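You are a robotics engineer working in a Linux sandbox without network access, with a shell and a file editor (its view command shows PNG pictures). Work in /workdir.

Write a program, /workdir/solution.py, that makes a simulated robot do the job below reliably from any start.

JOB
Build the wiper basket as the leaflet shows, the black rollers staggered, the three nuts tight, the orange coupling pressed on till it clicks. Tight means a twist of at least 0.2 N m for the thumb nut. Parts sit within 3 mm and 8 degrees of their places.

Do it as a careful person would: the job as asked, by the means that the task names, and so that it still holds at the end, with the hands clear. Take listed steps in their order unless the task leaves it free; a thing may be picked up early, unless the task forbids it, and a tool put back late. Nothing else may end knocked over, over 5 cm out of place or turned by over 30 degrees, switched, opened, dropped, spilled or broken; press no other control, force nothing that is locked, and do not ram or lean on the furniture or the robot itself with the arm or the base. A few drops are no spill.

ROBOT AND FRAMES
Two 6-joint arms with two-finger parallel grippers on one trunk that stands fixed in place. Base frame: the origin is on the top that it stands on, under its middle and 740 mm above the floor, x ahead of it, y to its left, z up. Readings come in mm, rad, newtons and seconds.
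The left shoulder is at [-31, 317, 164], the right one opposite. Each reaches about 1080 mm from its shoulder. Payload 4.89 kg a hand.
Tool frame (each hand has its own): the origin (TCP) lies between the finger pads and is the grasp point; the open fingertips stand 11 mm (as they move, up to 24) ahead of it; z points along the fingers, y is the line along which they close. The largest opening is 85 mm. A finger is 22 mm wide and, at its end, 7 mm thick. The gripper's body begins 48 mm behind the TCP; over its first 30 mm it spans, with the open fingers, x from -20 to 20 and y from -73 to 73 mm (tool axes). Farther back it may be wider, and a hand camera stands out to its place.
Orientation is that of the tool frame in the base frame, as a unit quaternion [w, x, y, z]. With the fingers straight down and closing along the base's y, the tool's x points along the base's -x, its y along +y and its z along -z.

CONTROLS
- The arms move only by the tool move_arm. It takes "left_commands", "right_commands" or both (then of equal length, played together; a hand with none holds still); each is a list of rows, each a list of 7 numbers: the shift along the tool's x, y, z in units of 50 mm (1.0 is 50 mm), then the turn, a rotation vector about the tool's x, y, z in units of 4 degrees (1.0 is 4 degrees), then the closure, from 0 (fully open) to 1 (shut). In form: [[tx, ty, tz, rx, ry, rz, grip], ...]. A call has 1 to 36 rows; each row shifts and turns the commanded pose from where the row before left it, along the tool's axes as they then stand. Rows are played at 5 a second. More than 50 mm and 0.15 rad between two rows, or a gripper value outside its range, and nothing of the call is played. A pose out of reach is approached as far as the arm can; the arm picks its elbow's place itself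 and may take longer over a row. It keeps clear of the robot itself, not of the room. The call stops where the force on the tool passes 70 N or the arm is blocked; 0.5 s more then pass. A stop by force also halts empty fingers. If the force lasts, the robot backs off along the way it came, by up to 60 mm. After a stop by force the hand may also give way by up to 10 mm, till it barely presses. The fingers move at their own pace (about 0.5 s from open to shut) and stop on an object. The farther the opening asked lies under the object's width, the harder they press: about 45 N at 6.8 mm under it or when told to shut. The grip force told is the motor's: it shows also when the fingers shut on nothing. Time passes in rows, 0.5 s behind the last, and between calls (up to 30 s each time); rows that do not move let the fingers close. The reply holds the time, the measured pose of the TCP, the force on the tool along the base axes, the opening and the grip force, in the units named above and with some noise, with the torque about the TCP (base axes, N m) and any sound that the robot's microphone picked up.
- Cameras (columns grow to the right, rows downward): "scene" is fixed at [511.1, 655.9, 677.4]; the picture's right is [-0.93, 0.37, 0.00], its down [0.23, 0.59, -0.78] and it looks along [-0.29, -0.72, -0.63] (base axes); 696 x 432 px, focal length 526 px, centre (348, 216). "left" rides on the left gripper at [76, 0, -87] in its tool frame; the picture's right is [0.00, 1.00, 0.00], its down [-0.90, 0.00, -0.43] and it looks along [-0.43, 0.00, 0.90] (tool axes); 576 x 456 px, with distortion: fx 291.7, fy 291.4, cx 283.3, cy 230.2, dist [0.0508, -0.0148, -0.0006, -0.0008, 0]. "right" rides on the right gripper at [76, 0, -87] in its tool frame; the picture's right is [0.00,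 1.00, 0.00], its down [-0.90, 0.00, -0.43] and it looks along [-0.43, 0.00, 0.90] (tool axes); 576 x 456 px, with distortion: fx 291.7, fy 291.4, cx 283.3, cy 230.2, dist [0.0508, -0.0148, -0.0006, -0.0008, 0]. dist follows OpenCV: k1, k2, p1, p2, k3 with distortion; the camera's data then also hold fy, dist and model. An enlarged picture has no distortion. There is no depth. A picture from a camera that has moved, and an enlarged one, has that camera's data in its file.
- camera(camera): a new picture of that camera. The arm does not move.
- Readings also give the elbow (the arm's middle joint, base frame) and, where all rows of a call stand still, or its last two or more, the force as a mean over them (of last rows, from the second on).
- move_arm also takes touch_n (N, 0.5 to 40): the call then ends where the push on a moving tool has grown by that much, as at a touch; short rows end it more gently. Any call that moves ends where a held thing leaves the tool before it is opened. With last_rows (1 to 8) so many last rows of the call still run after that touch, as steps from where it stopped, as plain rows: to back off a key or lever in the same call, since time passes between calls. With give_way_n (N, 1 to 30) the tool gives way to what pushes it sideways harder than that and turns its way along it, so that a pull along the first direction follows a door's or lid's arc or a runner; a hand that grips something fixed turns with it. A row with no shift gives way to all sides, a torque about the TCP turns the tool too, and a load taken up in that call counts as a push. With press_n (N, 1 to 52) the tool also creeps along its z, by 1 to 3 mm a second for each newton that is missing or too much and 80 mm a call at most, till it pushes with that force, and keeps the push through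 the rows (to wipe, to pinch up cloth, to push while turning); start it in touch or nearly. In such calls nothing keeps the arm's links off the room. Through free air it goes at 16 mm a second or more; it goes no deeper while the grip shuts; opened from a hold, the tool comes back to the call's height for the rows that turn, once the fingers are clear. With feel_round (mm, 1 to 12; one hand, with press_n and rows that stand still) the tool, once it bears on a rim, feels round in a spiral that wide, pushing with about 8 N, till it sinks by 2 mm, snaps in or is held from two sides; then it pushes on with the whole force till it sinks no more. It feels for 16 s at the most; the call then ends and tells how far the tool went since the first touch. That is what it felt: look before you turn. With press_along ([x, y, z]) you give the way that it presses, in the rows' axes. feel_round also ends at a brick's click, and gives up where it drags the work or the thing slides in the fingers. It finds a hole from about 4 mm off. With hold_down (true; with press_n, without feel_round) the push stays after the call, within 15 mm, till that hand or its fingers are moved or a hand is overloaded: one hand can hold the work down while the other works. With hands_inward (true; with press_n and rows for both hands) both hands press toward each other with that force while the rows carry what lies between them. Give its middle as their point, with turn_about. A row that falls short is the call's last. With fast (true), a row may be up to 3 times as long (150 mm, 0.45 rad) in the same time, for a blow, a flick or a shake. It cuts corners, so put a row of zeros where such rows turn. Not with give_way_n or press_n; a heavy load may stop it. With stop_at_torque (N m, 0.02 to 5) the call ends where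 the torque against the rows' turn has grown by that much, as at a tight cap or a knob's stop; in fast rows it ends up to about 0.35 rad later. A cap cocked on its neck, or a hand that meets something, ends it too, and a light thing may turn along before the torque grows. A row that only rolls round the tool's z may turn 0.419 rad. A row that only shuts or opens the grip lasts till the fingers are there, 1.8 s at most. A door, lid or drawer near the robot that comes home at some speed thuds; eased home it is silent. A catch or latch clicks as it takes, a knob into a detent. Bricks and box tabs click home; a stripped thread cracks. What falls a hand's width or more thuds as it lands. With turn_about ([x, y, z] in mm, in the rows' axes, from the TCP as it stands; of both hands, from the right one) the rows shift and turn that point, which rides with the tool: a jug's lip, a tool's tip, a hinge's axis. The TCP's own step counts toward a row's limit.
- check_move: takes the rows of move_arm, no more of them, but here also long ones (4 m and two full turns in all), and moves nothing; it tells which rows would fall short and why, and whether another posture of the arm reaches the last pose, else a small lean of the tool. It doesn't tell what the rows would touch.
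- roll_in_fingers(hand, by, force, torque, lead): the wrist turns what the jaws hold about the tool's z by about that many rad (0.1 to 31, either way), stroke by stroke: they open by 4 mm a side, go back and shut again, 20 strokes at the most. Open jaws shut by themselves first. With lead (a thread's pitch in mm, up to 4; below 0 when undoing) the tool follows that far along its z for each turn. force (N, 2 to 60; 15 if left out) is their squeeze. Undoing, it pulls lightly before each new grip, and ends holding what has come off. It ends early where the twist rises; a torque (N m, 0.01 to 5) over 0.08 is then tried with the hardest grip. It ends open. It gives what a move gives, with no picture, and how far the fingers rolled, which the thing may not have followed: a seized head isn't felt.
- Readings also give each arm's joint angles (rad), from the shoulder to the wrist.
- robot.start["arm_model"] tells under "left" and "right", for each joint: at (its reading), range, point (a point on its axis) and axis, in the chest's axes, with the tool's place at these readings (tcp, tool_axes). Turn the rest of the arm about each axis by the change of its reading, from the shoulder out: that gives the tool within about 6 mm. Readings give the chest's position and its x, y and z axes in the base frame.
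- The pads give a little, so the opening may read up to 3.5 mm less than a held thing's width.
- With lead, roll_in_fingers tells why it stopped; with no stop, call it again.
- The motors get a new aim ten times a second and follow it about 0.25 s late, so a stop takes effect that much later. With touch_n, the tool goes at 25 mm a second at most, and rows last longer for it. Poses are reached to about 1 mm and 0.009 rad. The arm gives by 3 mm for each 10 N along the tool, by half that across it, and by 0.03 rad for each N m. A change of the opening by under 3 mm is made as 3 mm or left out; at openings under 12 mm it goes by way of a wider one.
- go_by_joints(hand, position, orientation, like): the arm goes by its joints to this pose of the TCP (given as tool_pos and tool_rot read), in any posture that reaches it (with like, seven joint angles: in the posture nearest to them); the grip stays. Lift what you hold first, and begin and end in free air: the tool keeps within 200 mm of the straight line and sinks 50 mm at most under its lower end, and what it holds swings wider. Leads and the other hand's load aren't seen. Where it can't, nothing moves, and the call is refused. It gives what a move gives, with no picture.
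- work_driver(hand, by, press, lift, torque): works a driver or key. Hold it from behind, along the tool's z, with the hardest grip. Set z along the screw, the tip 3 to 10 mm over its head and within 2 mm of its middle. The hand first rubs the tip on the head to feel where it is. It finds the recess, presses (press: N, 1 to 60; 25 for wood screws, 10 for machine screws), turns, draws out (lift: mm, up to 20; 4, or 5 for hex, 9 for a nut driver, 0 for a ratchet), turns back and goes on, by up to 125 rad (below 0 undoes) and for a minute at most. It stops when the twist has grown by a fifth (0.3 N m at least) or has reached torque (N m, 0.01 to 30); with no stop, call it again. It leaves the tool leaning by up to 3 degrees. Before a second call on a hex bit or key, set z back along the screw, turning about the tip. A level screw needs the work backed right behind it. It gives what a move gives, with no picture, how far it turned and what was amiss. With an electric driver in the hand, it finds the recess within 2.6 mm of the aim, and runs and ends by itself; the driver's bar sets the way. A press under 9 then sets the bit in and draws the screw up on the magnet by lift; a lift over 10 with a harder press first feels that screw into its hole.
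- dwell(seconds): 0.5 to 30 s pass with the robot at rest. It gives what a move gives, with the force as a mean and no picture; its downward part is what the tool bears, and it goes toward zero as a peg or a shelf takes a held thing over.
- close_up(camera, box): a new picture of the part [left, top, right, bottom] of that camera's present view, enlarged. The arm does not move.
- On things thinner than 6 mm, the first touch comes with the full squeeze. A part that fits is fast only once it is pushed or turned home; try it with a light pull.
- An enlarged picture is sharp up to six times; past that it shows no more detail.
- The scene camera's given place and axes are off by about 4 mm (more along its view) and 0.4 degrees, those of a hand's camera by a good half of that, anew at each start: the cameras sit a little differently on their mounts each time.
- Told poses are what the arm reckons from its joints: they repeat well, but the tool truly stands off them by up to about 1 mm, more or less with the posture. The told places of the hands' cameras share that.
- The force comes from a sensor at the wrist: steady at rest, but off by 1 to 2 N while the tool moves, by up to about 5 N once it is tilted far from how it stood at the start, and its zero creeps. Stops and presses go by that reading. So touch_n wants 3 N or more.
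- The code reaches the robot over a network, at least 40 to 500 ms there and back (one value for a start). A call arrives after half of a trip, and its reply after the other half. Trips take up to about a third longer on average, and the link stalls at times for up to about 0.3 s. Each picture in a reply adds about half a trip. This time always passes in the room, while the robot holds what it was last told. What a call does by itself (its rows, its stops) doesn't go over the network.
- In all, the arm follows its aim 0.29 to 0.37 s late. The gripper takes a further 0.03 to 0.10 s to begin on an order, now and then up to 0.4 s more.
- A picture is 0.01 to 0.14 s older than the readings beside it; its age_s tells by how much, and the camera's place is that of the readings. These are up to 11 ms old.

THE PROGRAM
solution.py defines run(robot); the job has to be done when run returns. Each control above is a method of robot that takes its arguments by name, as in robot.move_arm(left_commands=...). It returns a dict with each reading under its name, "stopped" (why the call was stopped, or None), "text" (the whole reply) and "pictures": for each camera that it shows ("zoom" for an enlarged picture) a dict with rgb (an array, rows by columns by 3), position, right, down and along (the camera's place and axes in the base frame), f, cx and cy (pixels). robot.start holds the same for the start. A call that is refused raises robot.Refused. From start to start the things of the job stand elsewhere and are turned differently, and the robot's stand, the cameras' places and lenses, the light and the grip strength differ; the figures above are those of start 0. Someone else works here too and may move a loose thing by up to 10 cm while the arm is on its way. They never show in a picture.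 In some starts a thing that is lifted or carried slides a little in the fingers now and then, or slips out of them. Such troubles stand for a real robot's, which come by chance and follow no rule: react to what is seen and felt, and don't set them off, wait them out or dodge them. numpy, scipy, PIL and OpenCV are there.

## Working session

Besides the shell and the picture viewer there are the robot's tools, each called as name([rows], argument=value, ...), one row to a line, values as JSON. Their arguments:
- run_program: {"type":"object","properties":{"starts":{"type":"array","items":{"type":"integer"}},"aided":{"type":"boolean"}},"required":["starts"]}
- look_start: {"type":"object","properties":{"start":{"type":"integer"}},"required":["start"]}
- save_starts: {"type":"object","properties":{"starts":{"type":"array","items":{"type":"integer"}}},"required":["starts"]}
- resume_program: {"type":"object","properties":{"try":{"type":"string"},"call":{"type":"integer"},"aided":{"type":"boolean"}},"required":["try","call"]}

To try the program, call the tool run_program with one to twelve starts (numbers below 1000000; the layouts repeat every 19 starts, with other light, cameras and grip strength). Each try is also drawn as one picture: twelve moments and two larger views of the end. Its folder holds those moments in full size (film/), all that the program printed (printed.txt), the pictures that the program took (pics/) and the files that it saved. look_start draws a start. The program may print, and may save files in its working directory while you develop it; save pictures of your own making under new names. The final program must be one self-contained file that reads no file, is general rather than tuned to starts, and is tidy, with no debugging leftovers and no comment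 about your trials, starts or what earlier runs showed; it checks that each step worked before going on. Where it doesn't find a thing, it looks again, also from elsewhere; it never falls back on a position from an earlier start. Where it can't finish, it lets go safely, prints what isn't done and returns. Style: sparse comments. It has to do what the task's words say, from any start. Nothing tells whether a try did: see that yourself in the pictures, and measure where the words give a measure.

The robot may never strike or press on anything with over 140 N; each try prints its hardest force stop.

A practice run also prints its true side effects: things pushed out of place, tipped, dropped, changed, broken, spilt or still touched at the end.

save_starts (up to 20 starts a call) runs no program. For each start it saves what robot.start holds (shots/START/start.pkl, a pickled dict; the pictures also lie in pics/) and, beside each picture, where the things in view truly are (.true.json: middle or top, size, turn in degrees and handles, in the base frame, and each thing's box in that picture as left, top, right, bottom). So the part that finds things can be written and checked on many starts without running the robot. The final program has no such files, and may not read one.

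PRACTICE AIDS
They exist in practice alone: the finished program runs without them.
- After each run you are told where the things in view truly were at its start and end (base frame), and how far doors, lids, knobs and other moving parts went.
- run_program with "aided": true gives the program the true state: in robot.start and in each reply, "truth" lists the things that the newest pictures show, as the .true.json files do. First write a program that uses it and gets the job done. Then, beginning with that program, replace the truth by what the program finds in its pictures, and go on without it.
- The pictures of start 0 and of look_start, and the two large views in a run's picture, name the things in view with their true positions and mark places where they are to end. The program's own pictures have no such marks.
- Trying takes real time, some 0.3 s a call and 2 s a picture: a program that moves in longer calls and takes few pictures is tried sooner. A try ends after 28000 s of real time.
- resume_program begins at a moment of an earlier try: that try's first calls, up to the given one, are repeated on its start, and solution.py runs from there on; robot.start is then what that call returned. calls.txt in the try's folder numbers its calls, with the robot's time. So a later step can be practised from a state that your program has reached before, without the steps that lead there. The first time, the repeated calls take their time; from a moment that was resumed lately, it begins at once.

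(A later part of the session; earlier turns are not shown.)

```bash
cd /workdir; cat src/1_core.py src/2_motion.py
```

```text
"""Builds the wiper basket: nine rollers, top plate, three thumb nuts, drive coupling.

Lengths are in mm, angles in rad. A tool pose is (x, y, z, yaw, tilt): the jaws close along a level
line, the hand camera stands toward the azimuth yaw, and tilt leans the wrist toward the camera.
"""
from contextlib import contextmanager, suppress

import cv2
import numpy as np
from scipy.sparse.csgraph import dijkstra
from scipy.spatial.distance import cdist
from scipy.spatial.transform import Rotation

PI = np.pi
DEG = PI / 180
UP = np.array([0.0, 0.0, 1.0])
SIDE = {'left': 1, 'right': -1}
FULL_GAP = 85.0
CAMERA_AT = np.array([76.0, 0.0, -87.0])


class Trouble(Exception):
    """A step did not work."""


class Stuck(Trouble):
    """A part did not go home, but all is still where it was."""


class Short(Trouble):
    """The arm could not follow a way, but it has touched nothing."""


# ---------------------------------------------------------------- geometry

def wrap(angle, period=2 * PI):
    return (angle + period / 2) % period - period / 2


def norm(v):
    return np.sqrt(np.sum(np.square(v), axis=-1))


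def dot(a, b):
    return np.sum(a * b, axis=-1)


def unit(v):
    return v / np.maximum(norm(v), 1e-9)[..., None]


def heading(angle):
    angle = np.asarray(angle, float)
    return np.stack([np.cos(angle), np.sin(angle), 0 * angle], -1)


def turn(rotvec):
    return Rotation.from_rotvec(rotvec).as_matrix()


def tool_axes(pose):
    """Rotation matrices (columns x, y, z) of one pose or of an array of poses."""
    pose = np.asarray(pose, float)
    out, tilt = heading(pose[..., 3]), pose[..., 4, None]
    x = out * np.cos(tilt) - UP * np.sin(tilt)
    z = -out * np.sin(tilt) - UP * np.cos(tilt)
    return np.stack([x, np.cross(z, x), z], -1)


def pose_of(position, axes):
    yaw = np.arctan2(axes[0, 1], -axes[1, 1])
    return np.r_[position, yaw, np.arctan2(-axes[2, 0], -axes[2, 2])]


def shifted(pose, shift):
    return np.asarray(pose, float) + np.r_[shift, 0, 0]


def backed_off(poses, distance):
    poses = np.array(poses, float)
    poses[..., :3] -= np.asarray(distance)[..., None] * tool_axes(poses)[..., 2]
    return poses


def tip_reach(gap):
    """How far the fingertips stand ahead of the TCP."""
    return np.sqrt(57.1 ** 2 - (gap / 2 - 5.1) ** 2) - 32.4


def chain(a, b, radius, count):
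    """Spheres (x, y, z, r) along the line from a to b."""
    share = np.linspace(0, 1, count)[:, None]
    centres = np.asarray(a)[..., None, :] * (1 - share) + np.asarray(b)[..., None, :] * share
    return np.concatenate([centres, np.full(centres.shape[:-1] + (1,), radius)], -1)


def hand_spheres(gap):
    """The gripper and its camera as spheres in the tool frame."""
    y, z = gap / 2, tip_reach(gap)
    half = [(0, y + 24, z - 46, 12), (0, y / 2 + 42, z - 66, 13), (0, 58, z - 86, 15), (0, 18, -80, 24)]
    for x in (-1, 1):
        half += [(6.5 * x, y + 4, z - 5, 5.5), (5 * x, y + 7, z - 15, 8), (5 * x, y + 7, z - 29, 8),
                 (9 * x, y + 9, z - 44, 10), (10 * x, y / 2 + 11, z / 2 - 54, 10), (9 * x, 9, -60, 12)]
    half = np.array(half, float)
    rest = [(0, 0, -112, 41), (0, 0, -150, 42), (0, 0, -195, 42), (-41, 0, -86, 20), (-41, 0, -105, 20),
            (81, 0, -98, 20), (55, 0, -112, 13)]
    return np.concatenate([half, half * [1, -1, 1, 1], rest])


class Posture:
    """Joint angles and link spheres of one arm for an array of tool poses (elbow up, wrist ahead)."""

    def __init__(self, side, poses):
        poses = np.atleast_2d(poses)
        self.tcp, self.axes = poses[:, :3], tool_axes(poses)
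        x, z = self.axes[..., 0], self.axes[..., 2]
        base = np.array([60.0, 420.0 * side, 164.0])
        wrist3 = self.tcp - 242 * z
        span = norm((wrist3 - base)[:, :2])
        swing = np.arctan2(*(wrist3 - base)[:, 1::-1].T) + side * np.arcsin(134 / np.maximum(span, 135))
        ahead = heading(swing)
        inward = side * np.cross(ahead, UP)

        def leaning(angle):
            return np.sin(angle)[:, None] * ahead + np.cos(angle)[:, None] * UP

        link = leaning(wrap(np.arctan2(dot(z, ahead), z[:, 2]) - PI) + PI / 2)
        wrist2 = wrist3 - 100 * link
        out, rise = dot(wrist2 - base, ahead), wrist2[:, 2] - base[2]
        bend = np.arccos(np.clip((out ** 2 + rise ** 2 - 425 ** 2 - 392 ** 2) / (2 * 425 * 392), -1, 1))
        lift = np.arctan2(out, rise) - np.arctan2(392 * np.sin(bend), 425 + 392 * np.cos(bend))
        self.roll = -side * np.arctan2(dot(np.cross(-link, x), z), dot(-link, x))
        self.bend = bend  #dev
        rough = swing + PI + side * self.roll
        self.unwound_yaw = rough + wrap(poses[:, 3] - rough)
        self.ok = ((span > 160) & (bend > 0.3) & (bend < 2.73) & (lift > -1.5) & (np.abs(wrap(swing)) < 2.8)
                   & (np.abs(self.roll) < 2.95) & (np.abs(dot(z, inward)) < 0.93))
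        shoulder = base + 138 * inward
        elbow = shoulder + 425 * leaning(lift)
        foot = np.broadcast_to(base, shoulder.shape)
        self.trunk = np.concatenate([chain(foot - 150 * UP, foot - 110 * UP, 76, 2),
                                     chain(foot - 70 * UP, foot + 10 * UP, 66, 3),
                                     chain(foot + 50 * inward, shoulder + 20 * inward, 63, 3),
                                     chain(shoulder, elbow, 56, 11)[:, 1:],
                                     chain(elbow + 45 * inward, elbow, 42, 1)], 1)
        self.forearm = np.concatenate([chain(elbow, elbow - 131 * inward, 64, 4),
                                       chain(elbow - 131 * inward, wrist2 - 127 * inward, 44, 11)[:, 1:]], 1)
        self.wrist = np.concatenate([chain(wrist2 - 145 * inward, wrist2, 46, 4),
                                     chain(wrist2 - 20 * link, wrist3, 46, 4),
                                     chain(wrist3 - 20 * z, wrist3, 46, 2)], 1)

    def carry(self, spheres):
        """Spheres of the tool frame, in the base frame."""
        centres = self.tcp[:, None] + np.einsum('nij,kj->nki', self.axes, spheres[:, :3])
        radii = np.broadcast_to(spheres[:, 3:], centres.shape[:-1] + (1,))
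        return np.concatenate([centres, radii], -1)

    def spheres(self, gap, trunk_margin=0):
        trunk = self.trunk + [0, 0, 0, trunk_margin]
        return np.concatenate([trunk, self.forearm, self.wrist, self.carry(hand_spheres(gap))], 1)


def gap_between(a, b):
    """Least gap between two sets of spheres, for each pose."""
    squared = (np.sum(a[..., :3] ** 2, -1)[..., :, None] + np.sum(b[..., :3] ** 2, -1)[..., None, :]
               - 2 * a[..., :3] @ np.swapaxes(b[..., :3], -1, -2))
    return (np.sqrt(np.maximum(squared, 0)) - a[..., :, None, 3] - b[..., None, :, 3]).min((-1, -2))


def gap_to_posts(spheres, posts):
    """Least gap between spheres and upright cylinders (x, y, radius, bottom, top), for each pose."""
    if not len(posts) or not len(spheres):
        return np.full(len(spheres), np.inf)
    s, p = spheres[..., None, :], np.asarray(posts, float)
    across = np.hypot(s[..., 0] - p[:, 0], s[..., 1] - p[:, 1]) - p[:, 2]
    along = np.maximum(s[..., 2] - p[:, 4], p[:, 3] - s[..., 2])
    gap = np.hypot(np.maximum(across, 0), np.maximum(along, 0)) + np.minimum(np.maximum(across, along), 0)
    return (gap - s[..., 3]).min((-1, -2))


MAST_POSTS = [(0, 0, 51, 0, 50), (0, 0, 44, 50, 90), (-80, 0, 37, 86, 122), (-35, 0, 30, 86, 106),
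              (10, 0, 30, 86, 106), (40, 0, 30, 86, 106), (62, 12, 17, 86, 106), (62, -12, 17, 86, 106)]
MAST_POLE = chain([0, 0, 105.0], [-155, 0, 810.0], 22, 30)
MAST_SPHERES = np.concatenate([MAST_POLE] + [
    chain([x, y, low + 0.5 * min(r, (high - low) / 2)], [x, y, high - 0.8 * min(r, (high - low) / 2)], r, 2)
    for x, y, r, low, high in MAST_POSTS])


# ---------------------------------------------------------------- motion

SPARE = 10
SHORT = 'it fell short'


class Room:
    """What the arms have to keep clear of."""

    def __init__(self):
        self.hands = []
        self.things = []
        self.basket = None
        self.leaflet = None

    def other(self, hand):
        return next(other for other in self.hands if other is not hand)

    def blockers(self):
        """Spheres round what hides the bench from a camera."""
        loads = [hand.carried().spheres() for hand in self.hands if hand.held]
        basket = [self.basket.spheres()] if self.basket else []
        return np.concatenate([hand.spheres(hand.pose) for hand in self.hands] + loads + basket + [MAST_SPHERES])

    def fixed_gap(self, s):
        x, y, z, r = np.moveaxis(s, -1, 0)
        gap = np.maximum(620 - np.abs(y), z - 280)
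        if self.leaflet is None:
            return (np.minimum.reduce([gap, 620 - x, x + 280]) - r).min(-1)
        foot, back = self.leaflet[:2], heading(self.leaflet[2])[:2]
        deep, aside = (s[..., :2] - foot) @ back, (s[..., :2] - foot) @ [-back[1], back[0]]
        face, edge = np.maximum.reduce([0.45 * z - 0.89 * deep, -deep, z - 266, deep - 200]), np.abs(aside) - 210
        board = np.hypot(np.maximum(face, 0), np.maximum(edge, 0))
        wall = (self.leaflet[3] - x) * np.sign(back[0])
        return (np.minimum.reduce([gap, board, wall]) - r).min(-1)

    def slack(self, hand, poses, gap=None, load=None, skip=None, beside=None):
        """For each pose, the room that is left beyond the safety margins; below zero it is not safe.

        beside holds the poses of the other hand, which otherwise counts as parked.
        """
        shape, poses = np.shape(poses)[:-1], np.reshape(poses, (-1, 5))
        arm = Posture(hand.side, poses)
        tool = arm.carry(hand_spheres(hand.gap if gap is None else gap))
        floor = (tool[..., 2] - tool[..., 3]).min(-1) - (270 if self.leaflet is None else 0)
        own = [gap_between(tool, arm.trunk[:, :2]) - 10, gap_between(tool, arm.trunk[:, 2:]) - 21,
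               gap_between(arm.wrist, arm.trunk) - 28, gap_between(tool, arm.forearm) - 20]
        if load is not None:
            tool = np.concatenate([tool, arm.carry(load)], 1)
            own.append(gap_between(arm.carry(load), arm.trunk) - 4)
        whole = np.concatenate([arm.trunk[:, 5:], arm.forearm, arm.wrist, tool], 1)
        loose = [post for thing in self.things if thing is not skip for post in thing.posts()]
        gaps = own + [3 * floor, gap_to_posts(tool, MAST_POSTS) - 6, gap_between(whole, MAST_POLE) - 12,
                      5 * self.fixed_gap(whole[:, :5]), self.fixed_gap(whole[:, 5:]) - 10,
                      gap_to_posts(tool, loose) - 4]
        if self.basket is not None and skip is not self.basket:
            gaps.append(gap_to_posts(tool, self.basket.posts()) - 2)
        gaps += [np.maximum(stride(poses, spot, wrap) - 30, -3) for spot in hand.dead_ends]
        self.why = gaps  #dev
        slack, other = np.min(gaps + [np.where(arm.ok, 99, -12)], 0), self.other(hand)
        for pose in [other.parking] if beside is None else beside:
            fair = slack > -20
            slack[fair] = np.minimum(slack[fair], gap_between(whole[fair], other.spheres(pose, 20)) - 10)
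        return slack.reshape(shape)


def stride(a, b, unwind=np.positive):
    """The length of a step between poses, with turns counted at the camera's radius."""
    step = np.subtract(b, a)
    return np.maximum(norm(step[..., :3]), 150 * np.hypot(unwind(step[..., 3]), 1.5 * step[..., 4]))


def line(a, b, spacing=10.0):
    return np.linspace(a, b, int(stride(a, b) / spacing) + 2)


class Hand:
    def __init__(self, robot, name, room):
        self.robot, self.name, self.room, self.side = robot, name, room, SIDE[name]
        self.asked_gap = FULL_GAP
        self.parking = np.array([300, 440 * self.side, 330, PI, 0])
        self.held = None
        self.dead_ends = []
        self.chance = np.random.default_rng(0)
        self.mount = np.zeros(6)
        self.read(robot.start)
        self.aim = (self.position, self.axes)
        self.lens = robot.start['pictures'][name]
        self.eye_axes = self.axes.T @ View(self.lens).axes
        room.hands.append(self)

    def read(self, reply):
        self.reply = reply
        w, x, y, z = reply[self.name + '_tool_rot']
        self.position = np.array(reply[self.name + '_tool_pos'], float)
        self.axes = Rotation.from_quat([x, y, z, w]).as_matrix()
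        self.pose = pose_of(self.position, self.axes)
        self.gap = float(np.clip(reply[self.name + '_finger_gap'], 0, FULL_GAP))
        self.force = np.array(reply.get(self.name + '_mean force', reply[self.name + '_contact_force']), float)
        self.torque = np.array(reply[self.name + '_wrist_torque'], float)

    def call(self, control, **arguments):
        """Runs a control that leaves the tool where it likes."""
        self.read(getattr(self.robot, control)(**arguments))
        self.rebase()
        return self.reply

    def rebase(self):
        """Takes the readings for the commanded pose, but keeps a commanded lean that they bear out."""
        axes = tool_axes(np.r_[self.pose[:4], pose_of(*self.aim)[4]])
        self.aim = (self.position, axes if norm(axes - self.axes).max() < 0.012 else self.axes)

    def spheres(self, pose, trunk_margin=0):
        return Posture(self.side, pose).spheres(self.gap, trunk_margin)[0]

    def load(self):
        return None if self.held is None else self.held.spheres()

    def carried(self):
        return self.held and self.held.moved(self.position, self.axes)

    def row(self, shift=(0, 0, 0), spin=(0, 0, 0), gap=None):
        closure = 1 - (self.asked_gap if gap is None else gap) / FULL_GAP
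        return [float(value) for value in np.r_[np.divide(shift, 50), np.divide(spin, 4 * DEG), closure]]

    def rows(self, poses):
        rows, (position, axes) = [], self.aim
        for pose in poses:
            ahead = tool_axes(pose)
            spin = Rotation.from_matrix(axes.T @ ahead).as_rotvec()
            rows.append(self.row(axes.T @ (pose[:3] - position), spin))
            position, axes = pose[:3], ahead
        return rows

    def play(self, poses, **options):
        """Plays one row for each pose; tells why the call stopped, if it did."""
        self.read(self.robot.move_arm(**{self.name + '_commands': self.rows(poses)}, **options))
        self.aim = (poses[-1][:3].copy(), tool_axes(poses[-1]))
        off = norm(self.aim[0] - self.position) + 100 * norm(self.aim[1] - self.axes).max()
        if self.reply['stopped'] or 'press_n' in options or off > 3:
            self.rebase()
        if self.held and self.reply['stopped']:
            self.set_gap(0)
        if self.held and self.gap < 16:
            kind, self.held = self.held.kind, None
            raise Trouble(f'the {kind} has slipped out of the fingers')
        return self.reply['stopped']

    def aimed(self):
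        pose = pose_of(*self.aim)
        pose[3] = self.pose[3] + wrap(pose[3] - self.pose[3])
        return pose

    def follow(self, waypoints, pace=None, **options):
        """Goes straight from one waypoint to the next, easing in and out."""
        pace = pace or (36.0 if self.held is None else 26.0)
        calls, last = [[]], self.aimed()
        for goal in waypoints:
            need = max(norm(goal[:3] - last[:3]) / pace, np.hypot(*(goal - last)[3:]) / 0.135)
            pieces = int(need / 30) + 1
            for start, end in zip(*(lambda p: (p[:-1], p[1:]))(np.linspace(last, goal, pieces + 1))):
                count = int(np.ceil(need / pieces)) + (2 if need > 0.3 else 1)
                ramp = np.minimum(np.minimum(np.arange(1, count + 1), np.arange(count, 0, -1)), 3)
                if ramp.max() * need / pieces > ramp.sum():
                    ramp = np.r_[ramp[:count // 2], ramp.max(), ramp[count // 2:]]
                if len(calls[-1]) + len(ramp) > 35:
                    calls.append([])
                calls[-1] += list(start + np.outer(np.cumsum(ramp) / ramp.sum(), end - start))
            last = goal
        for poses in calls:
            stopped = self.play(poses + poses[-1:], **options)
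            if stopped:
                return stopped
            if norm(poses[-1][:3] - self.position) > 6 or abs(wrap(poses[-1][3] - self.pose[3])) > 0.06:
                return SHORT
        return None

    def near(self, pose):
        """The pose with its yaw unwound toward the present one."""
        pose = np.array(pose, float)
        pose[3] = self.pose[3] + wrap(pose[3] - self.pose[3])
        return pose

    def straight(self, pose, **options):
        return self.follow([self.near(pose)], **options)

    def line_up(self, pose):
        """Goes straight to a pose in free air and takes out the offset that the readings still show."""
        self.go([self.near(pose)])
        for _ in range(4):
            error = self.position - pose[:3]
            error[np.abs(error) < [0.6, 0.6, 0.9]] = 0
            if not error.any():
                break
            self.aim = (self.aim[0] + error, self.aim[1])
            self.play([pose] * 2)

    def approach(self, pose):
        """Goes slowly to a pose near things, none of which it should touch."""
        if self.follow([self.near(pose)], pace=6, touch_n=7):
            raise Trouble(f'the {self.name} hand met something')

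    def press_down(self, force, **options):
        self.call('move_arm', **{self.name + '_commands': [self.row()] * 8}, press_n=force,
                  press_along=[float(c) for c in -UP @ self.axes], **options)

    def hold_down(self, force):
        """Lowers the fingertips onto what is just below them and keeps pushing."""
        zero, start = self.force[2], self.aimed()
        self.follow([shifted(start, -18 * UP)], pace=1.5, touch_n=4)
        note(' pin touch', self.position - start[:3], self.force)
        self.press_down(force, hold_down=True)
        note(' pinned', self.position - start[:3], self.force)
        if self.force[2] - zero < force / 2:
            raise Trouble(f'the {self.name} hand found nothing to hold down')

    def set_gap(self, gap):
        self.asked_gap = float(np.clip(gap, 0, FULL_GAP))
        self.read(self.robot.move_arm(**{self.name + '_commands': [self.row()] * 2}))

    def grip(self, least, most):
        self.set_gap(0)
        note(' gap', self.gap, self.force)
        if not least - 4 < self.gap < most + 4:
            raise Trouble(f'the {self.name} hand did not find its grip')

    def shape(self, gap):
        """Sets the opening for a way ahead, at a place that has room for it."""
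        if abs(gap - self.asked_gap) > 1:
            if self.room.slack(self, self.pose, gap) < 0:
                self.park()
            self.set_gap(gap)

    @contextmanager
    def dip(self, way_back, opening):
        """However the work within ends, the hand opens, unless it carries a part, and comes back."""
        try:
            yield
        finally:
            if self.held is None and opening != self.asked_gap:
                self.set_gap(opening)
            self.go([self.near(pose) for pose in way_back])

    def twist(self, turns, **options):
        """Rolls the upright tool on the spot; each turn is (yaw to reach, angle per row, gap)."""
        rows, yaw = [], self.aimed()[3]
        for goal, step, gap in turns:
            angle, yaw, self.asked_gap = wrap(yaw - goal), goal, gap
            count = max(int(np.ceil(abs(angle) / step)), 1)
            rows += [self.row(spin=[0, 0, angle / count * (abs(angle) > 1e-6)])] * count
        place = self.aim[0]
        self.call('move_arm', **{self.name + '_commands': rows}, **options)
        if 'press_n' not in options and norm(place - self.position) < 3:
            self.aim = (place, self.aim[1])
        return self.reply['stopped']

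    def slack(self, poses):
        return self.room.slack(self, poses, load=self.load(), beside=[self.room.other(self).pose])

    def slack_along(self, waypoints):
        """Close poses along the way and the slack at each."""
        poses = np.concatenate([line(a, b) for a, b in zip(waypoints, waypoints[1:])])
        jumps = np.abs(np.diff(Posture(self.side, poses).roll)).max() > 1
        return poses, self.slack(poses) - 99 * jumps

    def passable(self, waypoints):
        """Whether the way has room to spare; near its ends it may be as narrow as they are."""
        poses, slack = self.slack_along(waypoints)
        way = np.r_[0, np.cumsum(stride(poses[:-1], poses[1:]))]
        ends = np.minimum(slack[0] - 1.5 + 0.15 * np.maximum(way - 60, 0),
                          max(slack[-1], 0) - 1.5 + 0.15 * np.maximum(way[-1] - way - 60, 0))
        return bool(np.all(slack >= np.minimum(SPARE, ends)))

    def route(self, goal):
        """Waypoints of a clear way to the goal, or None."""
        start, goal = self.aimed(), np.array(goal, float)
        goal[3] = start[3] + np.diff(Posture(self.side, [start, goal]).unwound_yaw)[0]
        low = max(start[2], goal[2])
        for z in [low] + [z for z in (110, 160, 215, 270, 330) if z > low + 15]:
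            way = [start] + [shifted(pose, (z - pose[2]) * UP) for pose in (start, goal)] + [goal]
            if self.passable(way):
                return self.shortened(way)
        return self.detour(np.array([start, goal])) if self.slack(goal) > -1.5 else None

    def shortened(self, way):
        """The waypoints after the first that cannot be skipped."""
        if len(way) == 1:
            return []
        i = next((i for i in range(len(way) - 1, 1, -1) if self.passable([way[0], way[i]])), 1)
        return [way[i]] + self.shortened(way[i:])

    def detour(self, ends):
        """The cheapest way through a net of random poses, in which narrow places cost dearly."""
        def toll(slack):
            return 1 + np.maximum(SPARE + 3 - slack, 0)

        count, chance = 1500, self.chance
        poses = ends[0] + np.clip(chance.uniform(-0.3, 1.3, (count, 1)), 0, 1) * (ends[1] - ends[0])
        scatter = chance.normal([50, 0, 50, 0, 0], [150, 150, 80, 0.7, 0.3], (count, 5))
        poses += chance.uniform(0.1, 1, (count, 1)) * scatter
        poses = np.concatenate([backed_off(ends, way) for way in (0, 30, 60, 100)] + [poses[self.slack(poses) > 0]])
        slack = self.slack(poses)
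        lengths = cdist(*[poses * [1, 1, 1, 150, 225]] * 2)
        linked = lengths <= np.sort(lengths)[:, :20].max(1)
        costs = 1.5 * lengths * (toll(slack) + toll(slack)[:, None]) / 2 * (linked | linked.T)
        checked = np.zeros_like(linked)
        for _ in range(150):
            onward = dijkstra(costs, indices=1, return_predecessors=True)[1]
            if onward[0] < 0:
                break
            way = [0]
            while way[-1] != 1:
                way.append(onward[way[-1]])
            fresh = [(a, b) for a, b in zip(way, way[1:]) if not checked[a, b]]
            if not fresh:
                return self.shortened(list(poses[way]))
            for a, b in fresh:
                along = self.slack_along(poses[[a, b]])[1]
                clear = along.min() > min(slack[0] * (a == 0), 0) - 1.5
                costs[[a, b], [b, a]], checked[[a, b], [b, a]] = clear * lengths[a, b] * toll(along).mean(), True
        return None

    def reach(self, goal):
        """Goes to the goal, by another way where the arm falls short; tells whether it got there."""
        for _ in range(3):
            way = self.route(goal)
            if way is None:
                break
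            with suppress(Short):
                self.go(way)
                return True
        return False

    def travel(self, goal):
        if not self.reach(goal):
            raise Trouble(f'the {self.name} hand has no clear way')

    def travel_to_best(self, poses, slack, cost=0):
        """Goes to the cheapest of the safe poses that can be got to; gives its index."""
        cost = self.effort(poses, slack) + cost
        for i in [i for i in np.argsort(cost) if slack[i] > 0][:16]:
            if self.reach(poses[i]):
                return i
        raise Trouble(f'the {self.name} hand has no clear way')

    def effort(self, poses, slack):
        return (2.5 * np.maximum(14 - slack, 0) + 4 * np.abs(wrap(poses[:, 3] - self.pose[3]))
                + 30 * np.maximum(np.abs(Posture(self.side, poses).roll) - 2.5, 0))

    def park(self):
        if stride(self.pose, self.near(self.parking)) > 5:
            self.travel(self.parking)

    def rise(self):
        above = shifted(self.aimed(), (270 - self.pose[2]) * UP)
        if self.pose[2] < 260 and self.slack(above) > 0 and self.passable([self.aimed(), above]):
            self.go([above])

    def go(self, way):
        """Follows a way through free air; a place where the arm is stopped is avoided from then on."""
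        poses = np.concatenate([line(a, b) for a, b in zip([self.aimed(), *way], way)])
        stopped = self.follow(way)
        if stopped == SHORT and norm(way[-1][:3] - self.position) < 20:
            # A push that was let off leaves the commanded pose behind the readings.
            stopped = self.straight(way[-1])
        if not stopped:
            return
        here = stride(poses, self.pose, wrap).argmin()
        self.dead_ends.append(poses[:here + 3][-1])
        note('STOP', self.name, stopped, self.pose[:3], self.pose[3:] / DEG, here, len(poses))
        if stopped != SHORT:
            raise Trouble(f'the {self.name} hand was stopped: {stopped}')
        self.straight(poses[max(here - 4, 0)])
        raise Short(f'the {self.name} hand fell short')

    def sight(self, position, axes):
        """The view, without a picture, that the camera would have from this place of the tool."""
        ways = dict(zip(('right', 'down', 'along'), (axes @ self.eye_axes).T))
        return View({**self.lens, **ways, 'position': position + axes @ CAMERA_AT})

    def look(self, points=None):
        """A new picture from the hand's camera, enlarged to the points if there are any."""
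        if points is None:
            picture = self.robot.camera(camera=self.name)['pictures'][self.name]
        else:
            size = np.array(self.lens['rgb'].shape[1::-1])
            pixels = np.clip(self.sight(self.position, self.axes).project(points), 0, size)
            half = size / 2 * np.clip(((np.ptp(pixels, axis=0) + 16) / size).max(), 1 / 5, 1)
            middle = np.clip((pixels.min(0) + pixels.max(0)) / 2, half, size - half)
            box = [int(edge) for edge in np.round(np.r_[middle - half, middle + half])]
            picture = self.robot.close_up(camera=self.name, box=box)['pictures']['zoom']
        view = View(picture, self.mount, self.room.blockers())
        view.fingers = (self.position, self.axes, self.gap)
        view.load = self.carried()
        return view
```

```bash
cd /workdir; cat src/3_parts.py src/4_vision.py src/5_fit.py
```

```text
# ---------------------------------------------------------------- the parts

ROD_CIRCLE = 36.0
RING_TOP = 14.0
SHOULDER = 131.0
STUD_TOP = 146.0
PLATE_TOP = 5.0


def roller_outline(length):
    return [(5.5, 2.5), (8, 0), (12, 0), (13, 1), (13, length - 1), (12, length), (8, length), (5.5, length - 2.5)]


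# Outlines (radius, height) of the turned parts, anticlockwise round the material.
OUTLINE = {
    'long roller': roller_outline(45),
    'short roller': roller_outline(25),
    'nut': [(3.5, 0), (6.5, 0), (6.5, 5), (13, 5), (13, 16), (3.5, 16)],
    'coupling': [(0, 0), (12.5, 0), (12.5, 21.5), (11.5, 22.55), (0, 22.55)],
    'hex': [(0, 22.55), (7, 22.55), (7, 31), (0, 31)],
    'plate': [(0, 0), (48.5, 0), (48.5, PLATE_TOP), (11, PLATE_TOP), (11, 27), (10, 28), (6, 28), (6, 38.5),
              (4.5, 40), (0, 40)],
    'frame': [(23.7, 0), (48.5, 0), (48.5, RING_TOP), (23.7, RING_TOP)],
    'hole': [(3.5, PLATE_TOP)],
    'rod': [(0, RING_TOP), (5, RING_TOP), (5, SHOULDER), (2.92, SHOULDER), (2.92, 144.4), (2, STUD_TOP), (0, STUD_TOP)],
}
HEIGHT = {kind: max(z for _, z in outline) for kind, outline in OUTLINE.items()}
HEIGHT.update(frame=STUD_TOP, coupling=HEIGHT['hex'])
RADIUS = {kind: max(r for r, _ in outline) for kind, outline in OUTLINE.items()}
COLOUR = {'long roller': 'pale', 'short roller': 'dark', 'nut': 'brass', 'coupling': 'orange', 'plate': 'pale',
          'frame': 'pale'}
KIT = {'frame': 1, 'plate': 1, 'long roller': 6, 'short roller': 3, 'nut': 3, 'coupling': 1}
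# The leans of its axis, in degrees, at which a part may come to rest after a fall.
RESTS = {'long roller': (0, 90), 'short roller': (0, 90), 'nut': (0, 38, 90, 180), 'coupling': (0, 95, 122, 180),
         'plate': (0, 7, 14, 21, 28)}
TRIAD = np.arange(3) * 2 * PI / 3


class Thing:
    """A part and its pose: origin is the middle of its underside, the z of axes runs up through it."""

    def __init__(self, kind, origin, axes=None):
        self.kind = kind
        self.origin = np.array(origin, float)
        self.axes = np.eye(3) if axes is None else axes

    def at(self, height):
        return self.origin + height * self.axes[:, 2]

    def middle(self):
        return self.at(HEIGHT[self.kind] / 2)

    def upright(self):
        return self.axes[2, 2] > 0.997

    def plumb(self):
        return abs(self.axes[2, 2]) > 0.997

    def azimuth(self):
        """The direction in which it leans or, if it does not, that of its own x."""
        x, y, _ = self.axes[:, 0 if self.plumb() else 2]
        return np.arctan2(y, x)

    def flip(self):
        self.origin, self.axes = self.at(HEIGHT[self.kind]), self.axes * [1, -1, -1]

    def moved(self, position, axes):
        """The same thing, taken out of the frame (position, axes)."""
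        return Thing(self.kind, position + axes @ self.origin, axes @ self.axes)

    def within(self, position, axes):
        """The same thing, told in the frame (position, axes)."""
        return self.moved(-axes.T @ position, axes.T)

    def posts(self):
        x, y, z = self.origin
        if self.kind == 'plate' and self.axes[2, 2] > 0.99:
            return [(x, y, RADIUS['plate'], z, z + PLATE_TOP), (x, y, 11, z, z + 28), (x, y, 6, z, z + 40)]
        if self.axes[2, 2] > 0.99:
            return [(x, y, RADIUS[self.kind], z, z + HEIGHT[self.kind])]
        return [(x, y, r, z - r, z + r) for x, y, z, r in self.spheres()]

    def spheres(self):
        r, h = RADIUS[self.kind], HEIGHT[self.kind]
        if self.kind != 'plate':
            return chain(self.at(min(r - 3, h / 2)), self.at(max(h - r + 3, h / 2)), r + 0.5, 3)
        rim = heading(np.arange(20) * PI / 10)
        local = np.concatenate([44 * rim, 24 * rim[::2]]) + 2 * UP
        return np.c_[self.origin + local @ self.axes.T, np.full(len(local), 6.0)]

    def bounds(self, margin=0.0):
        """Points round its lower and its upper rim."""
        rim = (RADIUS[self.kind] + margin) * heading(np.arange(12) * PI / 6) @ self.axes.T
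        return np.concatenate([self.origin + rim, self.at(HEIGHT[self.kind]) + rim])

    def solids(self):
        """The turned pieces that it consists of, each with its place in the thing's own frame."""
        if self.kind == 'coupling':
            return [('coupling', np.zeros(3)), ('hex', np.zeros(3))]
        extra = {'frame': 'rod', 'plate': 'hole'}.get(self.kind)
        return [(self.kind, np.zeros(3))] + [(extra, ROD_CIRCLE * way) for way in heading(TRIAD) if extra]


def rest_height(kind, lean):
    return max(r * abs(np.sin(lean)) - z * np.cos(lean) for r, z in OUTLINE[kind] + [(0, HEIGHT[kind])])


def resting(kind, spot, lean=0.0, azimuth=0.0):
    """A part on the bench with its middle over the spot."""
    thing = Thing(kind, rest_height(kind, lean) * UP, turn(azimuth * UP) @ turn([0, lean, 0]))
    thing.origin[:2] += (spot - thing.middle())[:2]
    return thing


class Basket(Thing):
    """The frame with the parts that are on it. Its x points to the front rod; the rods count anticlockwise."""

    def __init__(self, origin, axes=None, fitted=()):
        super().__init__('frame', origin, axes)
        self.fitted = list(fitted)

    def plus(self, *parts):
        return Basket(self.origin, self.axes, self.fitted + list(parts))

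    def spin(self):
        return np.arctan2(self.axes[1, 0], self.axes[0, 0])

    def level(self):
        self.origin, self.axes = self.at(100) * [1, 1, 0], turn(self.spin() * UP)

    def placed(self, kind, place):
        return Thing(kind, place).moved(self.origin, self.axes)

    def solids(self):
        return super().solids() + [(piece, place + offset) for kind, place in self.fitted
                                   for piece, offset in Thing(kind, place).solids()]

    def feet(self):
        return self.origin + ROD_CIRCLE * heading(TRIAD) @ self.axes.T

    def spheres(self):
        return np.concatenate([*chain(self.feet() + RING_TOP * UP, self.feet() + STUD_TOP * UP, 5, 14)]
                              + [self.placed(*part).spheres() for part in self.fitted])

    def posts(self):
        posts = [(*self.origin[:2], RADIUS['frame'], 0, RING_TOP)]
        for x, y, _ in self.feet():
            posts += [(x, y, 5, 0, SHOULDER), (x, y, 3, 0, STUD_TOP)]
        return posts + [post for kind, place in self.fitted for post in self.placed(kind, place).posts()]


# ---------------------------------------------------------------- pictures

def ramp(value, low, high):
    return np.clip((value - low) / (high - low), 0, 1)


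def sample(image, pixels):
    """Bilinear values of an image at an array of pixels; zero outside it."""
    flat = np.clip(pixels, -9, 9999).reshape(-1, 2).astype(np.float32)
    width = 4096 if len(flat) > 4096 else max(len(flat), 1)
    padded = np.zeros((-(-max(len(flat), 1) // width) * width, 2), np.float32)
    padded[:len(flat)] = flat
    values = cv2.remap(image, padded.reshape(-1, width, 2), None, cv2.INTER_LINEAR)
    return values.reshape((-1,) + image.shape[2:])[:len(flat)].reshape(pixels.shape[:-1] + image.shape[2:])


class View:
    """A picture with its camera. mount corrects the camera's told place: a shift and a turn in its own axes."""

    def __init__(self, picture, mount=(0, 0, 0, 0, 0, 0), blockers=None):
        self.rgb = np.asarray(picture['rgb'], np.float32)
        self.told = (np.array(picture['position'], float),
                     Rotation.from_matrix(np.array([picture[k] for k in ('right', 'down', 'along')]).T).as_matrix())
        self.focal = np.array([picture['f'], picture.get('fy', picture['f'])])
        self.centre = np.array([picture['cx'], picture['cy']])
        self.dist = picture.get('dist')
        self.blockers = blockers
        self.fingers = self.load = None
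        self.cache = {}
        self.remount(mount)

    def remount(self, mount):
        position, axes = self.told
        self.position, self.axes = position + axes @ mount[:3], axes @ turn(mount[3:])

    def depth(self, points):
        return (points - self.position) @ self.axes[:, 2]

    def project(self, points):
        local = (points - self.position) @ self.axes
        flat = np.clip(local[..., :2] / np.maximum(local[..., 2:], 1), -1.6, 1.6)
        if self.dist is not None:
            k1, k2, p1, p2, k3 = self.dist
            x, y = flat[..., 0], flat[..., 1]
            q = x * x + y * y
            gain = 1 + q * (k1 + q * (k2 + q * k3))
            flat = np.stack([x * gain + 2 * p1 * x * y + p2 * (q + 2 * x * x),
                             y * gain + 2 * p2 * x * y + p1 * (q + 2 * y * y)], -1)
        return flat * self.focal + self.centre

    def clear(self):
        """One where the robot does not stand in the way."""
        if 'clear' not in self.cache:
            mask = np.ones(self.rgb.shape[:2], np.float32)
            for *centre, radius in self.blockers if self.blockers is not None else []:
                sight = centre - self.position
                if self.depth(np.array(centre)) > radius + 3:
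                    a = unit(np.cross(sight, [0.3, 0.5, 0.8]))
                    rim = heading(np.arange(16) * PI / 8) @ [a, np.cross(unit(sight), a), a]
                    outline = self.project(centre + (radius + 2) * rim)
                    cv2.fillConvexPoly(mask, cv2.convexHull(outline.astype(np.int32)), 0)
            self.cache['clear'] = mask
        return self.cache['clear']

    def free_sight(self, points):
        """Which points lie in the picture, with neither the fingers nor what they hold in the way."""
        pixels = self.project(points)
        free = np.all((pixels > 4) & (pixels < np.array(self.rgb.shape[1::-1]) - 5), -1)
        if self.fingers is not None:
            position, axes, gap = self.fingers
            eye, local = (self.position - position) @ axes, (points - position) @ axes
            rays = local[:, None] + np.linspace(0.01, 0.9, 60)[:, None] * (eye - local)[:, None]
            x, y, z = np.abs(rays[..., 0]), np.abs(rays[..., 1]) - gap / 2, rays[..., 2] - tip_reach(gap)
            finger = (x < 12) & (y > -0.5) & (y < 15) & (z < 1)
            linkage = (x < 20.5) & (y > -3) & (y < 45) & (z < -35)
            free &= ~(finger | linkage).any(1)
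        if self.load is not None:
            free &= ~hidden_by(self.load, points, self.position)
        return free & (gap_to_posts(chain(points, self.position, 0, 30)[:, 1:], MAST_POSTS) > 0)

    def colours(self):
        """How well each pixel fits the bench and the parts' colours, judged against the bench's blue."""
        if 'colours' not in self.cache:
            red, green, blue = np.moveaxis(np.log(cv2.GaussianBlur(self.rgb, (0, 0), 0.7) + 6), -1, 0)
            cool, light = blue - red, (red + green + blue) / 3
            spots = grid(80, 340, -350, 350, 4.0).reshape(-1, 3)
            pixels = self.project(spots)
            pixels = pixels[(sample(self.clear(), pixels) > 0.99) & (self.depth(spots) > 1)]
            tint = np.quantile(sample(cool, pixels), 0.6) if len(pixels) > 50 else np.quantile(cool, 0.8)
            bluish = (np.abs(cool - tint) < 0.07) & (self.clear() > 0)
            hue = ramp(cool - tint, -0.24, -0.14)
            weight = np.float32((hue > 0.9) & (light > np.median(light[bluish]) - 0.7))
            shade = light - ((cv2.blur(weight * light, (61, 61)) + 0.01 * np.median(light[bluish]))
                             / (cv2.blur(weight, (61, 61)) + 0.01))
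            orange = ramp(red - green - np.median((red - green)[bluish]), 0.47, 0.67)
            brass = ramp(green - blue + np.median((blue - green)[bluish]), 0.24, 0.34) * (1 - orange)
            dark = ramp(-shade, 0.35, 0.65)
            other = np.maximum(1 - hue, ramp(shade, 0.4, 0.6))
            pale = other * (1 - orange) * (1 - brass) * (1 - dark)
            self.cache['colours'] = {
                'bench': (1 - other) * (1 - ramp(-shade, 0.6, 0.9)), 'orange': orange, 'pale': pale,
                'brass': np.maximum(brass, 0.5 * pale * ramp(red, 5.4, 5.5)),
                'dark': np.maximum(dark, other * ramp(-shade, -0.1, 0.2)) * (1 - orange) * (1 - brass)}
        return self.cache['colours']

    def shows(self, colour, points):
        """For each row of points, the mean fit of a colour and the share of them that is in view."""
        pixels = self.project(points)
        seen = sample(self.clear(), pixels) * (self.depth(points) > 1)
        fit = sample(np.float32(self.colours()[colour]), pixels)
        return (fit * seen).sum(-1) / np.maximum(seen.sum(-1), 1e-3), seen.mean(-1)


# ---------------------------------------------------------------- finding things

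def grid(x0, x1, y0, y1, step, z=0.0):
    x, y = np.meshgrid(np.arange(x0, x1, step), np.arange(y0, y1, step), indexing='ij')
    return np.stack([x, y, np.full(x.shape, z)], -1)


def bench_map(views, points):
    """The share of the views that show bare bench at these points, and how many views see them."""
    fits, seen = np.moveaxis([view.shows('bench', points[..., None, :]) for view in views], 1, 0)
    return (fits * seen).sum(0) / np.maximum(seen.sum(0), 1e-3), seen.sum(0)


def find_leaflet(views):
    """The middle of the leaflet's lower edge, the direction into it and the x of the wall behind it."""
    xs = np.arange(-400.0, 700, 5)
    points = grid(-400, 700, -600, 600, 5.0)
    fit, seen = bench_map(views, points)
    bare = np.float32(fit * (seen > 0.5))
    ahead = bare[(xs > 440) & (xs < 600)].sum() > bare[(xs > -260) & (xs < -100)].sum()
    known = np.float32(np.minimum(seen, 1) * (2 * fit - 1))
    along, ends = np.linspace(-200, 200, 41), np.array([-235, -228, -221, 221, 228, 235.0])
    outer = np.r_[np.c_[np.full(41, -7.0), along], np.c_[np.full(6, 8.0), ends]]
    inner = np.r_[np.c_[np.full(41, 7.0), along], np.c_[np.full(41, 30.0), 0.9 * along]]
    feet = (grid(270, 480, -260, 260, 4.0) if ahead else grid(-190, 0, -260, 260, 4.0)).reshape(-1, 3)[:, :2]
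    best = (-np.inf, None)
    for angle in np.arange(-22, 23, 2) * DEG + (0 if ahead else PI):
        spin = turn(angle * UP)[:2, :2]
        score = sum(sign * sample(known, ((feet[:, None] + marks @ spin.T - [-400, -600]) / 5)[..., ::-1]).mean(-1)
                    for sign, marks in ((1, outer), (-1, inner)))
        if score.max() > best[0]:
            best = (score.max(), np.r_[feet[score.argmax()], angle])
    if best[0] < 0.7:
        return None
    front = xs[(bare > 0.6).sum(1) >= 20].max()
    return np.r_[best[1], 625 if ahead else np.clip(front - 690, -400, -280)]


def silhouette_score(views, kind, middles, axes, length):
    """How well the views show a cylinder of this kind's colour, with bench round it, at each of the places."""
    radius, total, weight = RADIUS[kind], 0, 0.25
    for view in views:
        sight = unit(middles - view.position)
        first = unit(np.cross(sight, [0.6, 0.8, 0.0]))
        ways = np.einsum('kj,jnc->nkc', heading(np.arange(16) * PI / 8)[:, :2], [first, np.cross(sight, first)])
        axis = axes[:, None]
        lengthwise = dot(ways, axis)[..., None]
        rim = (middles[:, None] + np.clip(20 * lengthwise, -1, 1) * axis * length / 2
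               + radius * unit(ways - lengthwise * axis))
        margin = 7 if radius > 20 else 3.2
        bare, seen = view.shows('bench', rim - margin * ways)
        colour, _ = view.shows(COLOUR[kind], rim - (margin + 3) * ways)
        around, seen_around = view.shows('bench', rim + (margin + 1) * ways)
        score = (1 - bare) * ramp(colour, 0.1, 0.8) * ramp(around, 0.15, 0.95)
        if radius > 20:
            hole, _ = view.shows('bench', middles[:, None] + 9 * ways)
            score = score * (ramp(hole, 0.1, 0.5) if kind == 'frame' else 1 - ramp(hole, 0.2, 0.6))
        trust = ramp(seen, 0.5, 0.9) * ramp(seen_around, 0.3, 0.7) * ramp(-sight[:, 2], 0.2, 0.8)
        trust = trust * np.minimum(1.5 * view.focal[0] / norm(middles - view.position), 1)
        total, weight = total + trust * score, weight + trust
    return total / weight


# Where the bulk of a standing part lies: the height of its middle, and its length.
BULK = {'long roller': (22.5, 45), 'short roller': (12.5, 25), 'nut': (10.5, 11), 'coupling': (11.5, 23),
        'plate': (3, 2), 'frame': (12, 4)}


def footprint(thing):
    """Points of the bench under its axis, without the part of it that lies within its radius of its ends."""
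    spare = max(HEIGHT[thing.kind] / 2 - RADIUS[thing.kind], 0)
    return (thing.middle() + np.outer([-spare, 0, spare], thing.axes[:, 2]))[:, :2]


def find_things(views, wanted, taken, fallen=False):
    """Parts in the views, the likeliest first: at most wanted[kind] of a kind, none on a taken place."""
    hits = []
    for kind in (kind for kind, count in wanted.items() if count > 0):
        height, length = BULK[kind]
        cells = grid(-130, 460, -500, 500, 2.0, height)
        size = int(RADIUS[kind] * 0.8) | 1
        hint = np.max([cv2.blur(np.float32(view.shows(COLOUR[kind], cells[..., None, :])[0]), (size, size))
                       for view in views], 0)
        cells = cells[hint > 0.4]
        stances = [(0, 0)] + [(PI / 2, i * PI / 6) for i in range(6) if fallen and RADIUS[kind] < 20]
        scores = np.array([silhouette_score(views, kind, cells + (RADIUS[kind] - height) * np.sin(lean) * UP,
                                            np.broadcast_to(resting(kind, UP, lean, azimuth).axes[:, 2], cells.shape),
                                            length) - 0.02 * lean for lean, azimuth in stances])
        while len(cells) and scores.max() > 0.38:
            stance, best = np.unravel_index(scores.argmax(), scores.shape)
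            distance = norm(cells - cells[best])
            near = (distance < 8) & (scores[stance] > 0.85 * scores.max())
            hits.append((scores.max(), resting(kind, cells[near].mean(0), *stances[stance * (kind == 'long roller')])))
            cells, scores = cells[distance > RADIUS[kind]], scores[:, distance > RADIUS[kind]]
    found = []
    for _, thing in sorted(hits, key=lambda hit: -hit[0]):
        apart = all(norm(footprint(thing)[:, None] - footprint(other)).min()
                    > RADIUS[thing.kind] + RADIUS[other.kind] - 4 for other in found + taken)
        if apart and sum(other.kind == thing.kind for other in found) < wanted[thing.kind]:
            thing.score = max(s for s, t in hits if t is thing)  #dev
            found.append(thing)
    return found


# ---------------------------------------------------------------- measuring things by their edges

def cross_section(outline):
    """The material of a turned piece on a 0.1 mm raster (height by radius), a hair smaller than it is."""
    mask = np.zeros((1500, 520), np.uint8)
    cv2.fillPoly(mask, [np.int32(np.round(10 * np.array(outline))) + [0, 10]], 1)
    return cv2.erode(mask, np.ones((5, 5), np.uint8)) > 0


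SECTION = {kind: cross_section(outline) for kind, outline in OUTLINE.items()}


def hidden_by(thing, points, eye):
    """Which of the points (base frame) the thing hides from the eye."""
    steps = np.r_[0.5, 1, 1.6, 2.4, np.arange(3.5, 170, 2.5)]
    rays = (points[:, None] + steps[:, None] * unit(eye - points)[:, None] - thing.origin) @ thing.axes
    hidden = np.zeros(len(points), bool)
    for kind, place in thing.solids():
        local = rays - place
        row = np.clip(local[..., 2] * 10 + 10.5, 0, 1499).astype(int)
        column = np.clip(np.hypot(local[..., 0], local[..., 1]) * 10 + 0.5, 0, 519).astype(int)
        hidden |= SECTION[kind][row, column].any(1)
    return hidden


def visible_edges(thing, view, only=None):
    """Points on the edges that the view should show, and the edges' directions, in the thing's own frame."""
    eye = (view.position - thing.origin) @ thing.axes
    points, ways = [], []
    for kind, place in thing.solids():
        if kind == 'hex' or only is not None and not only(kind, place):
            continue
        outline = OUTLINE[kind]
        for (r, z), (r2, z2) in zip(outline, outline[1:] + outline[:1]):
            if r > 0:
                angles = np.linspace(0, 2 * PI, int(np.clip(7 * r, 28, 130)), endpoint=False)
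                points.append(place + r * heading(angles) + z * UP)
                ways.append(heading(angles + PI / 2))
            sight = eye - place
            if r == r2 and 0 < r < norm(sight[:2]) and z2 > z + 2:
                heights = np.linspace(z + 0.7, z2 - 0.7, int(np.clip(z2 - z, 4, 30)))[:, None]
                for sign in (-1, 1):
                    side = heading(np.arctan2(sight[1], sight[0]) + sign * np.arccos(r / norm(sight[:2])))
                    points.append(place + r * side + heights * UP)
                    ways.append(np.tile(UP, (len(heights), 1)))
    points, ways = np.concatenate(points), np.concatenate(ways)
    world = thing.origin + points @ thing.axes.T
    keep = (world[:, 2] > -1) & view.free_sight(world)
    keep[keep] = ~hidden_by(thing, world[keep], view.position)
    return points[keep], ways[keep]


def edge_pixels(thing, view, points, ways):
    pixels = view.project(thing.origin + points @ thing.axes.T)
    along = unit(view.project(thing.origin + (points + 0.1 * ways) @ thing.axes.T) - pixels)
    return pixels, along[:, ::-1] * [1, -1]


def edge_strength(view, pixels, normals, blur):
    """The colour step across each normal, in units of the picture's grain."""
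    if blur not in view.cache:
        smooth = cv2.GaussianBlur(np.sqrt(view.rgb + 4), (0, 0), blur)
        slopes = [cv2.Sobel(smooth, cv2.CV_32F, *order, ksize=3) / 8 for order in ((1, 0), (0, 1))]
        grain = max(np.median(norm(slopes[0][::3, ::3])), 0.035 / blur)
        view.cache[blur] = [slope / grain for slope in slopes]
    across, down = (sample(slope, pixels) for slope in view.cache[blur])
    return norm(across * normals[..., :1] + down * normals[..., 1:])


def scale_of(thing, view):
    """Pixels per mm at the thing."""
    return view.focal[0] / max(view.depth(thing.middle()), 30)


def search(thing, view, shifts, only=None):
    """Moves the thing by the shift at which its edges fit the view best; gives that fit."""
    points, ways = visible_edges(thing, view, only)
    if len(points) < 10:
        return 0.0
    step = len(points) // 300 + 1
    points, ways = points[::step], ways[::step]
    normals = edge_pixels(thing, view, points, ways)[1]
    pixels = view.project(thing.origin + shifts[:, None] + points @ thing.axes.T)
    blur = max(round(0.45 * scale_of(thing, view)), 1)
    strength = edge_strength(view, pixels, normals, blur)
    stray = edge_strength(view, pixels, normals[:, ::-1] * [1, -1], blur)
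    score = (np.maximum(strength - 1.5 * stray, 0) / (strength + 8)).mean(1)
    thing.origin = thing.origin + shifts[score.argmax()]
    return score.max()


def match(thing, view, points, ways, reach):
    """For each edge point, the picture's edge within about reach pixels: pixels, normals and weights."""
    pixels, normals = edge_pixels(thing, view, points, ways)
    offsets = np.arange(-int(2.5 * reach) - 2, int(2.5 * reach) + 3.0)
    ray = pixels[:, None] + offsets[:, None] * normals[:, None]
    along = normals[:, None, ::-1] * [1.5, -1.5]
    profile = np.mean([edge_strength(view, ray + k * along, normals[:, None], 1.2) for k in (-1, 0, 1)], 0)
    before, here, after = profile[:, :-2], profile[:, 1:-1], profile[:, 2:]
    peak = (here > before) & (here >= after)
    place = offsets[1:-1] + 0.5 * (after - before) / np.where(peak, 2 * here - before - after, 1) * peak
    weights = peak * ramp(here, 2.0, 5.0) * (0.5 + here / (2 * here + 30) * 2) * np.exp(-0.5 * (place / reach) ** 2)
    total = weights.sum(1)
    offset = (weights * place).sum(1) / np.maximum(total, 1e-9)
    return pixels + offset[:, None] * normals, normals, np.minimum(total, 1)


def share_shown(basket, view, kind, place):
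    """How much of the upper edges of a part on the basket the view bears out."""
    points, ways = visible_edges(basket, view, lambda k, p: k == kind and norm(p - place) < 0.1)
    upper = points[:, 2] > place[2] + 4
    if upper.sum() < 10:
        return 0.0
    return float(match(basket, view, points[upper], ways[upper], 0.6 * scale_of(basket, view))[2].mean())


def least_squares(residuals, spread, rounds=2):
    """Gauss-Newton from zero; spread tells how far each unknown is expected to stray."""
    spread = np.asarray(spread, float)
    x = np.zeros(len(spread))
    for _ in range(rounds):
        error = residuals(x * spread)
        slope = np.array([residuals((x + 1e-3 * e) * spread) - error for e in np.eye(len(x))]).T / 1e-3
        x -= np.linalg.solve(slope.T @ slope + np.eye(len(x)), slope.T @ error + x)
    return x * spread


def nudged(thing, change):
    """Origin and axes after a shift and a turn about the thing's middle, both in the base frame."""
    spin = turn(change[3:])
    return thing.middle() + change[:3] + spin @ (thing.origin - thing.middle()), spin @ thing.axes


def misfit(origin, axes, view, points, targets, normals, weights):
    return np.sqrt(weights) * dot(view.project(origin + points @ axes.T) - targets, normals)


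SLIDE = np.array([[5, 0, 0, 0, 0, 0], [0, 5, 0, 0, 0, 0]], float)
SLIDE_AND_SPIN = np.vstack([SLIDE, [0, 0, 0, 0, 0, 0.1]])
PROPPED = np.diag([5, 5, 2, 0.05, 0.05, 0.1])
ALL_WAYS = np.diag([3, 3, 3, 0.01, 0.01, 0.05])


def refine(thing, view, freedoms, only=None, reach=1.2):
    """Fits the thing to the view's edges along the freedoms (rows of shift and turn); gives the share that fits."""
    scale = scale_of(thing, view)
    for i, pixels in enumerate(np.geomspace(max(reach * scale, 1.3), 1.3, 10)):
        if i % 5 == 0:
            points, ways = visible_edges(thing, view, only)
            if len(points) < 10:
                return 0.0
        pairs = (points, *match(thing, view, points, ways, pixels))
        change = least_squares(lambda x: misfit(*nudged(thing, x @ freedoms), view, *pairs), np.ones(len(freedoms)), 1)
        thing.origin, thing.axes = nudged(thing, change @ freedoms)
    thing.pairs = pairs
    return float(pairs[-1].mean())


def best_spin(thing, view, only=None):
    """Turns a three-fold thing about its axis to where its edges fit best."""
    start, best = thing.axes, (-1, None)
    for angle in np.arange(-60, 60, 2.5) * DEG:
        thing.axes = start @ turn(angle * UP)
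        best = max(best, (search(thing, view, np.zeros((1, 3)), only), angle))
    thing.axes = start @ turn(best[1] * UP)


def measure(thing, view, reach=12.0, spin=False):
    """Finds a thing that rests on the bench near its expected place; gives the share of its edges that fit."""
    shifts = grid(-reach, reach + 0.1, -reach, reach + 0.1, 1.0).reshape(-1, 3)
    if spin:
        search(thing, view, shifts, lambda kind, place: kind == thing.kind)
        refine(thing, view, SLIDE, lambda kind, place: kind == thing.kind)
        best_spin(thing, view, lambda kind, place: kind != thing.kind)
    else:
        search(thing, view, shifts)
    freedoms = SLIDE_AND_SPIN if thing.kind in ('frame', 'plate') else SLIDE
    if not thing.plumb():
        freedoms = SLIDE_AND_SPIN if 'roller' in thing.kind else PROPPED
    return refine(thing, view, freedoms, reach=2.0 if spin else 1.2)


def likeliest_rest(thing, view):
    """Tries all the ways in which a part may rest at about this place; gives the best fit and that part."""
    kind, rough = thing.kind, []
    shifts = grid(-12, 12.1, -12, 12.1, 1.2).reshape(-1, 3)
    for lean in RESTS[kind]:
        azimuths = np.arange(0, 180 if 'roller' in kind else 360, 30 if kind == 'plate' else 12) if lean % 180 else [0]
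        trials = [resting(kind, thing.middle(), lean * DEG, azimuth * DEG) for azimuth in azimuths]
        scores = [search(trial, view, shifts, lambda piece, place: piece == kind) for trial in trials]
        rough += [trials[i] for i in np.argsort(scores)[-2:]]
    fits = [measure(trial, view, 2, kind == 'plate') - 0.03 * (not trial.upright()) for trial in rough]
    note('  rests', *[f'{np.arccos(t.axes[2, 2].round(6)) / DEG:.0f}:{f:.2f}' for t, f in zip(rough, fits)])
    return max(fits), rough[np.argmax(fits)]


def measure_basket(basket, view, reach):
    """Finds the basket within reach of its last place, first as it was turned; tells whether it is there."""
    tried = []
    for spin in (False, True):
        trial = basket.plus()
        trial.level()
        if spin and reach > 20:
            shifts = grid(-reach, reach, -reach, reach, 1.5).reshape(-1, 3)
            search(trial, view, shifts[norm(shifts) < reach], lambda kind, place: kind in ('frame', 'plate'))
        measure(trial, view, 12 if spin else 6, spin)
        tried.append((refine(trial, view, ALL_WAYS), trial))
        if tried[-1][0] > 0.6:
            break
    fit, trial = max(tried, key=lambda entry: entry[0])
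    note(' basket', fit, trial.at(140) - basket.at(140), (trial.spin() - basket.spin()) / DEG, trial.axes[:2, 2] / DEG, pic=(view, trial))
    if fit > 0.5:
        basket.origin, basket.axes = trial.origin, trial.axes
    return fit > 0.5
```

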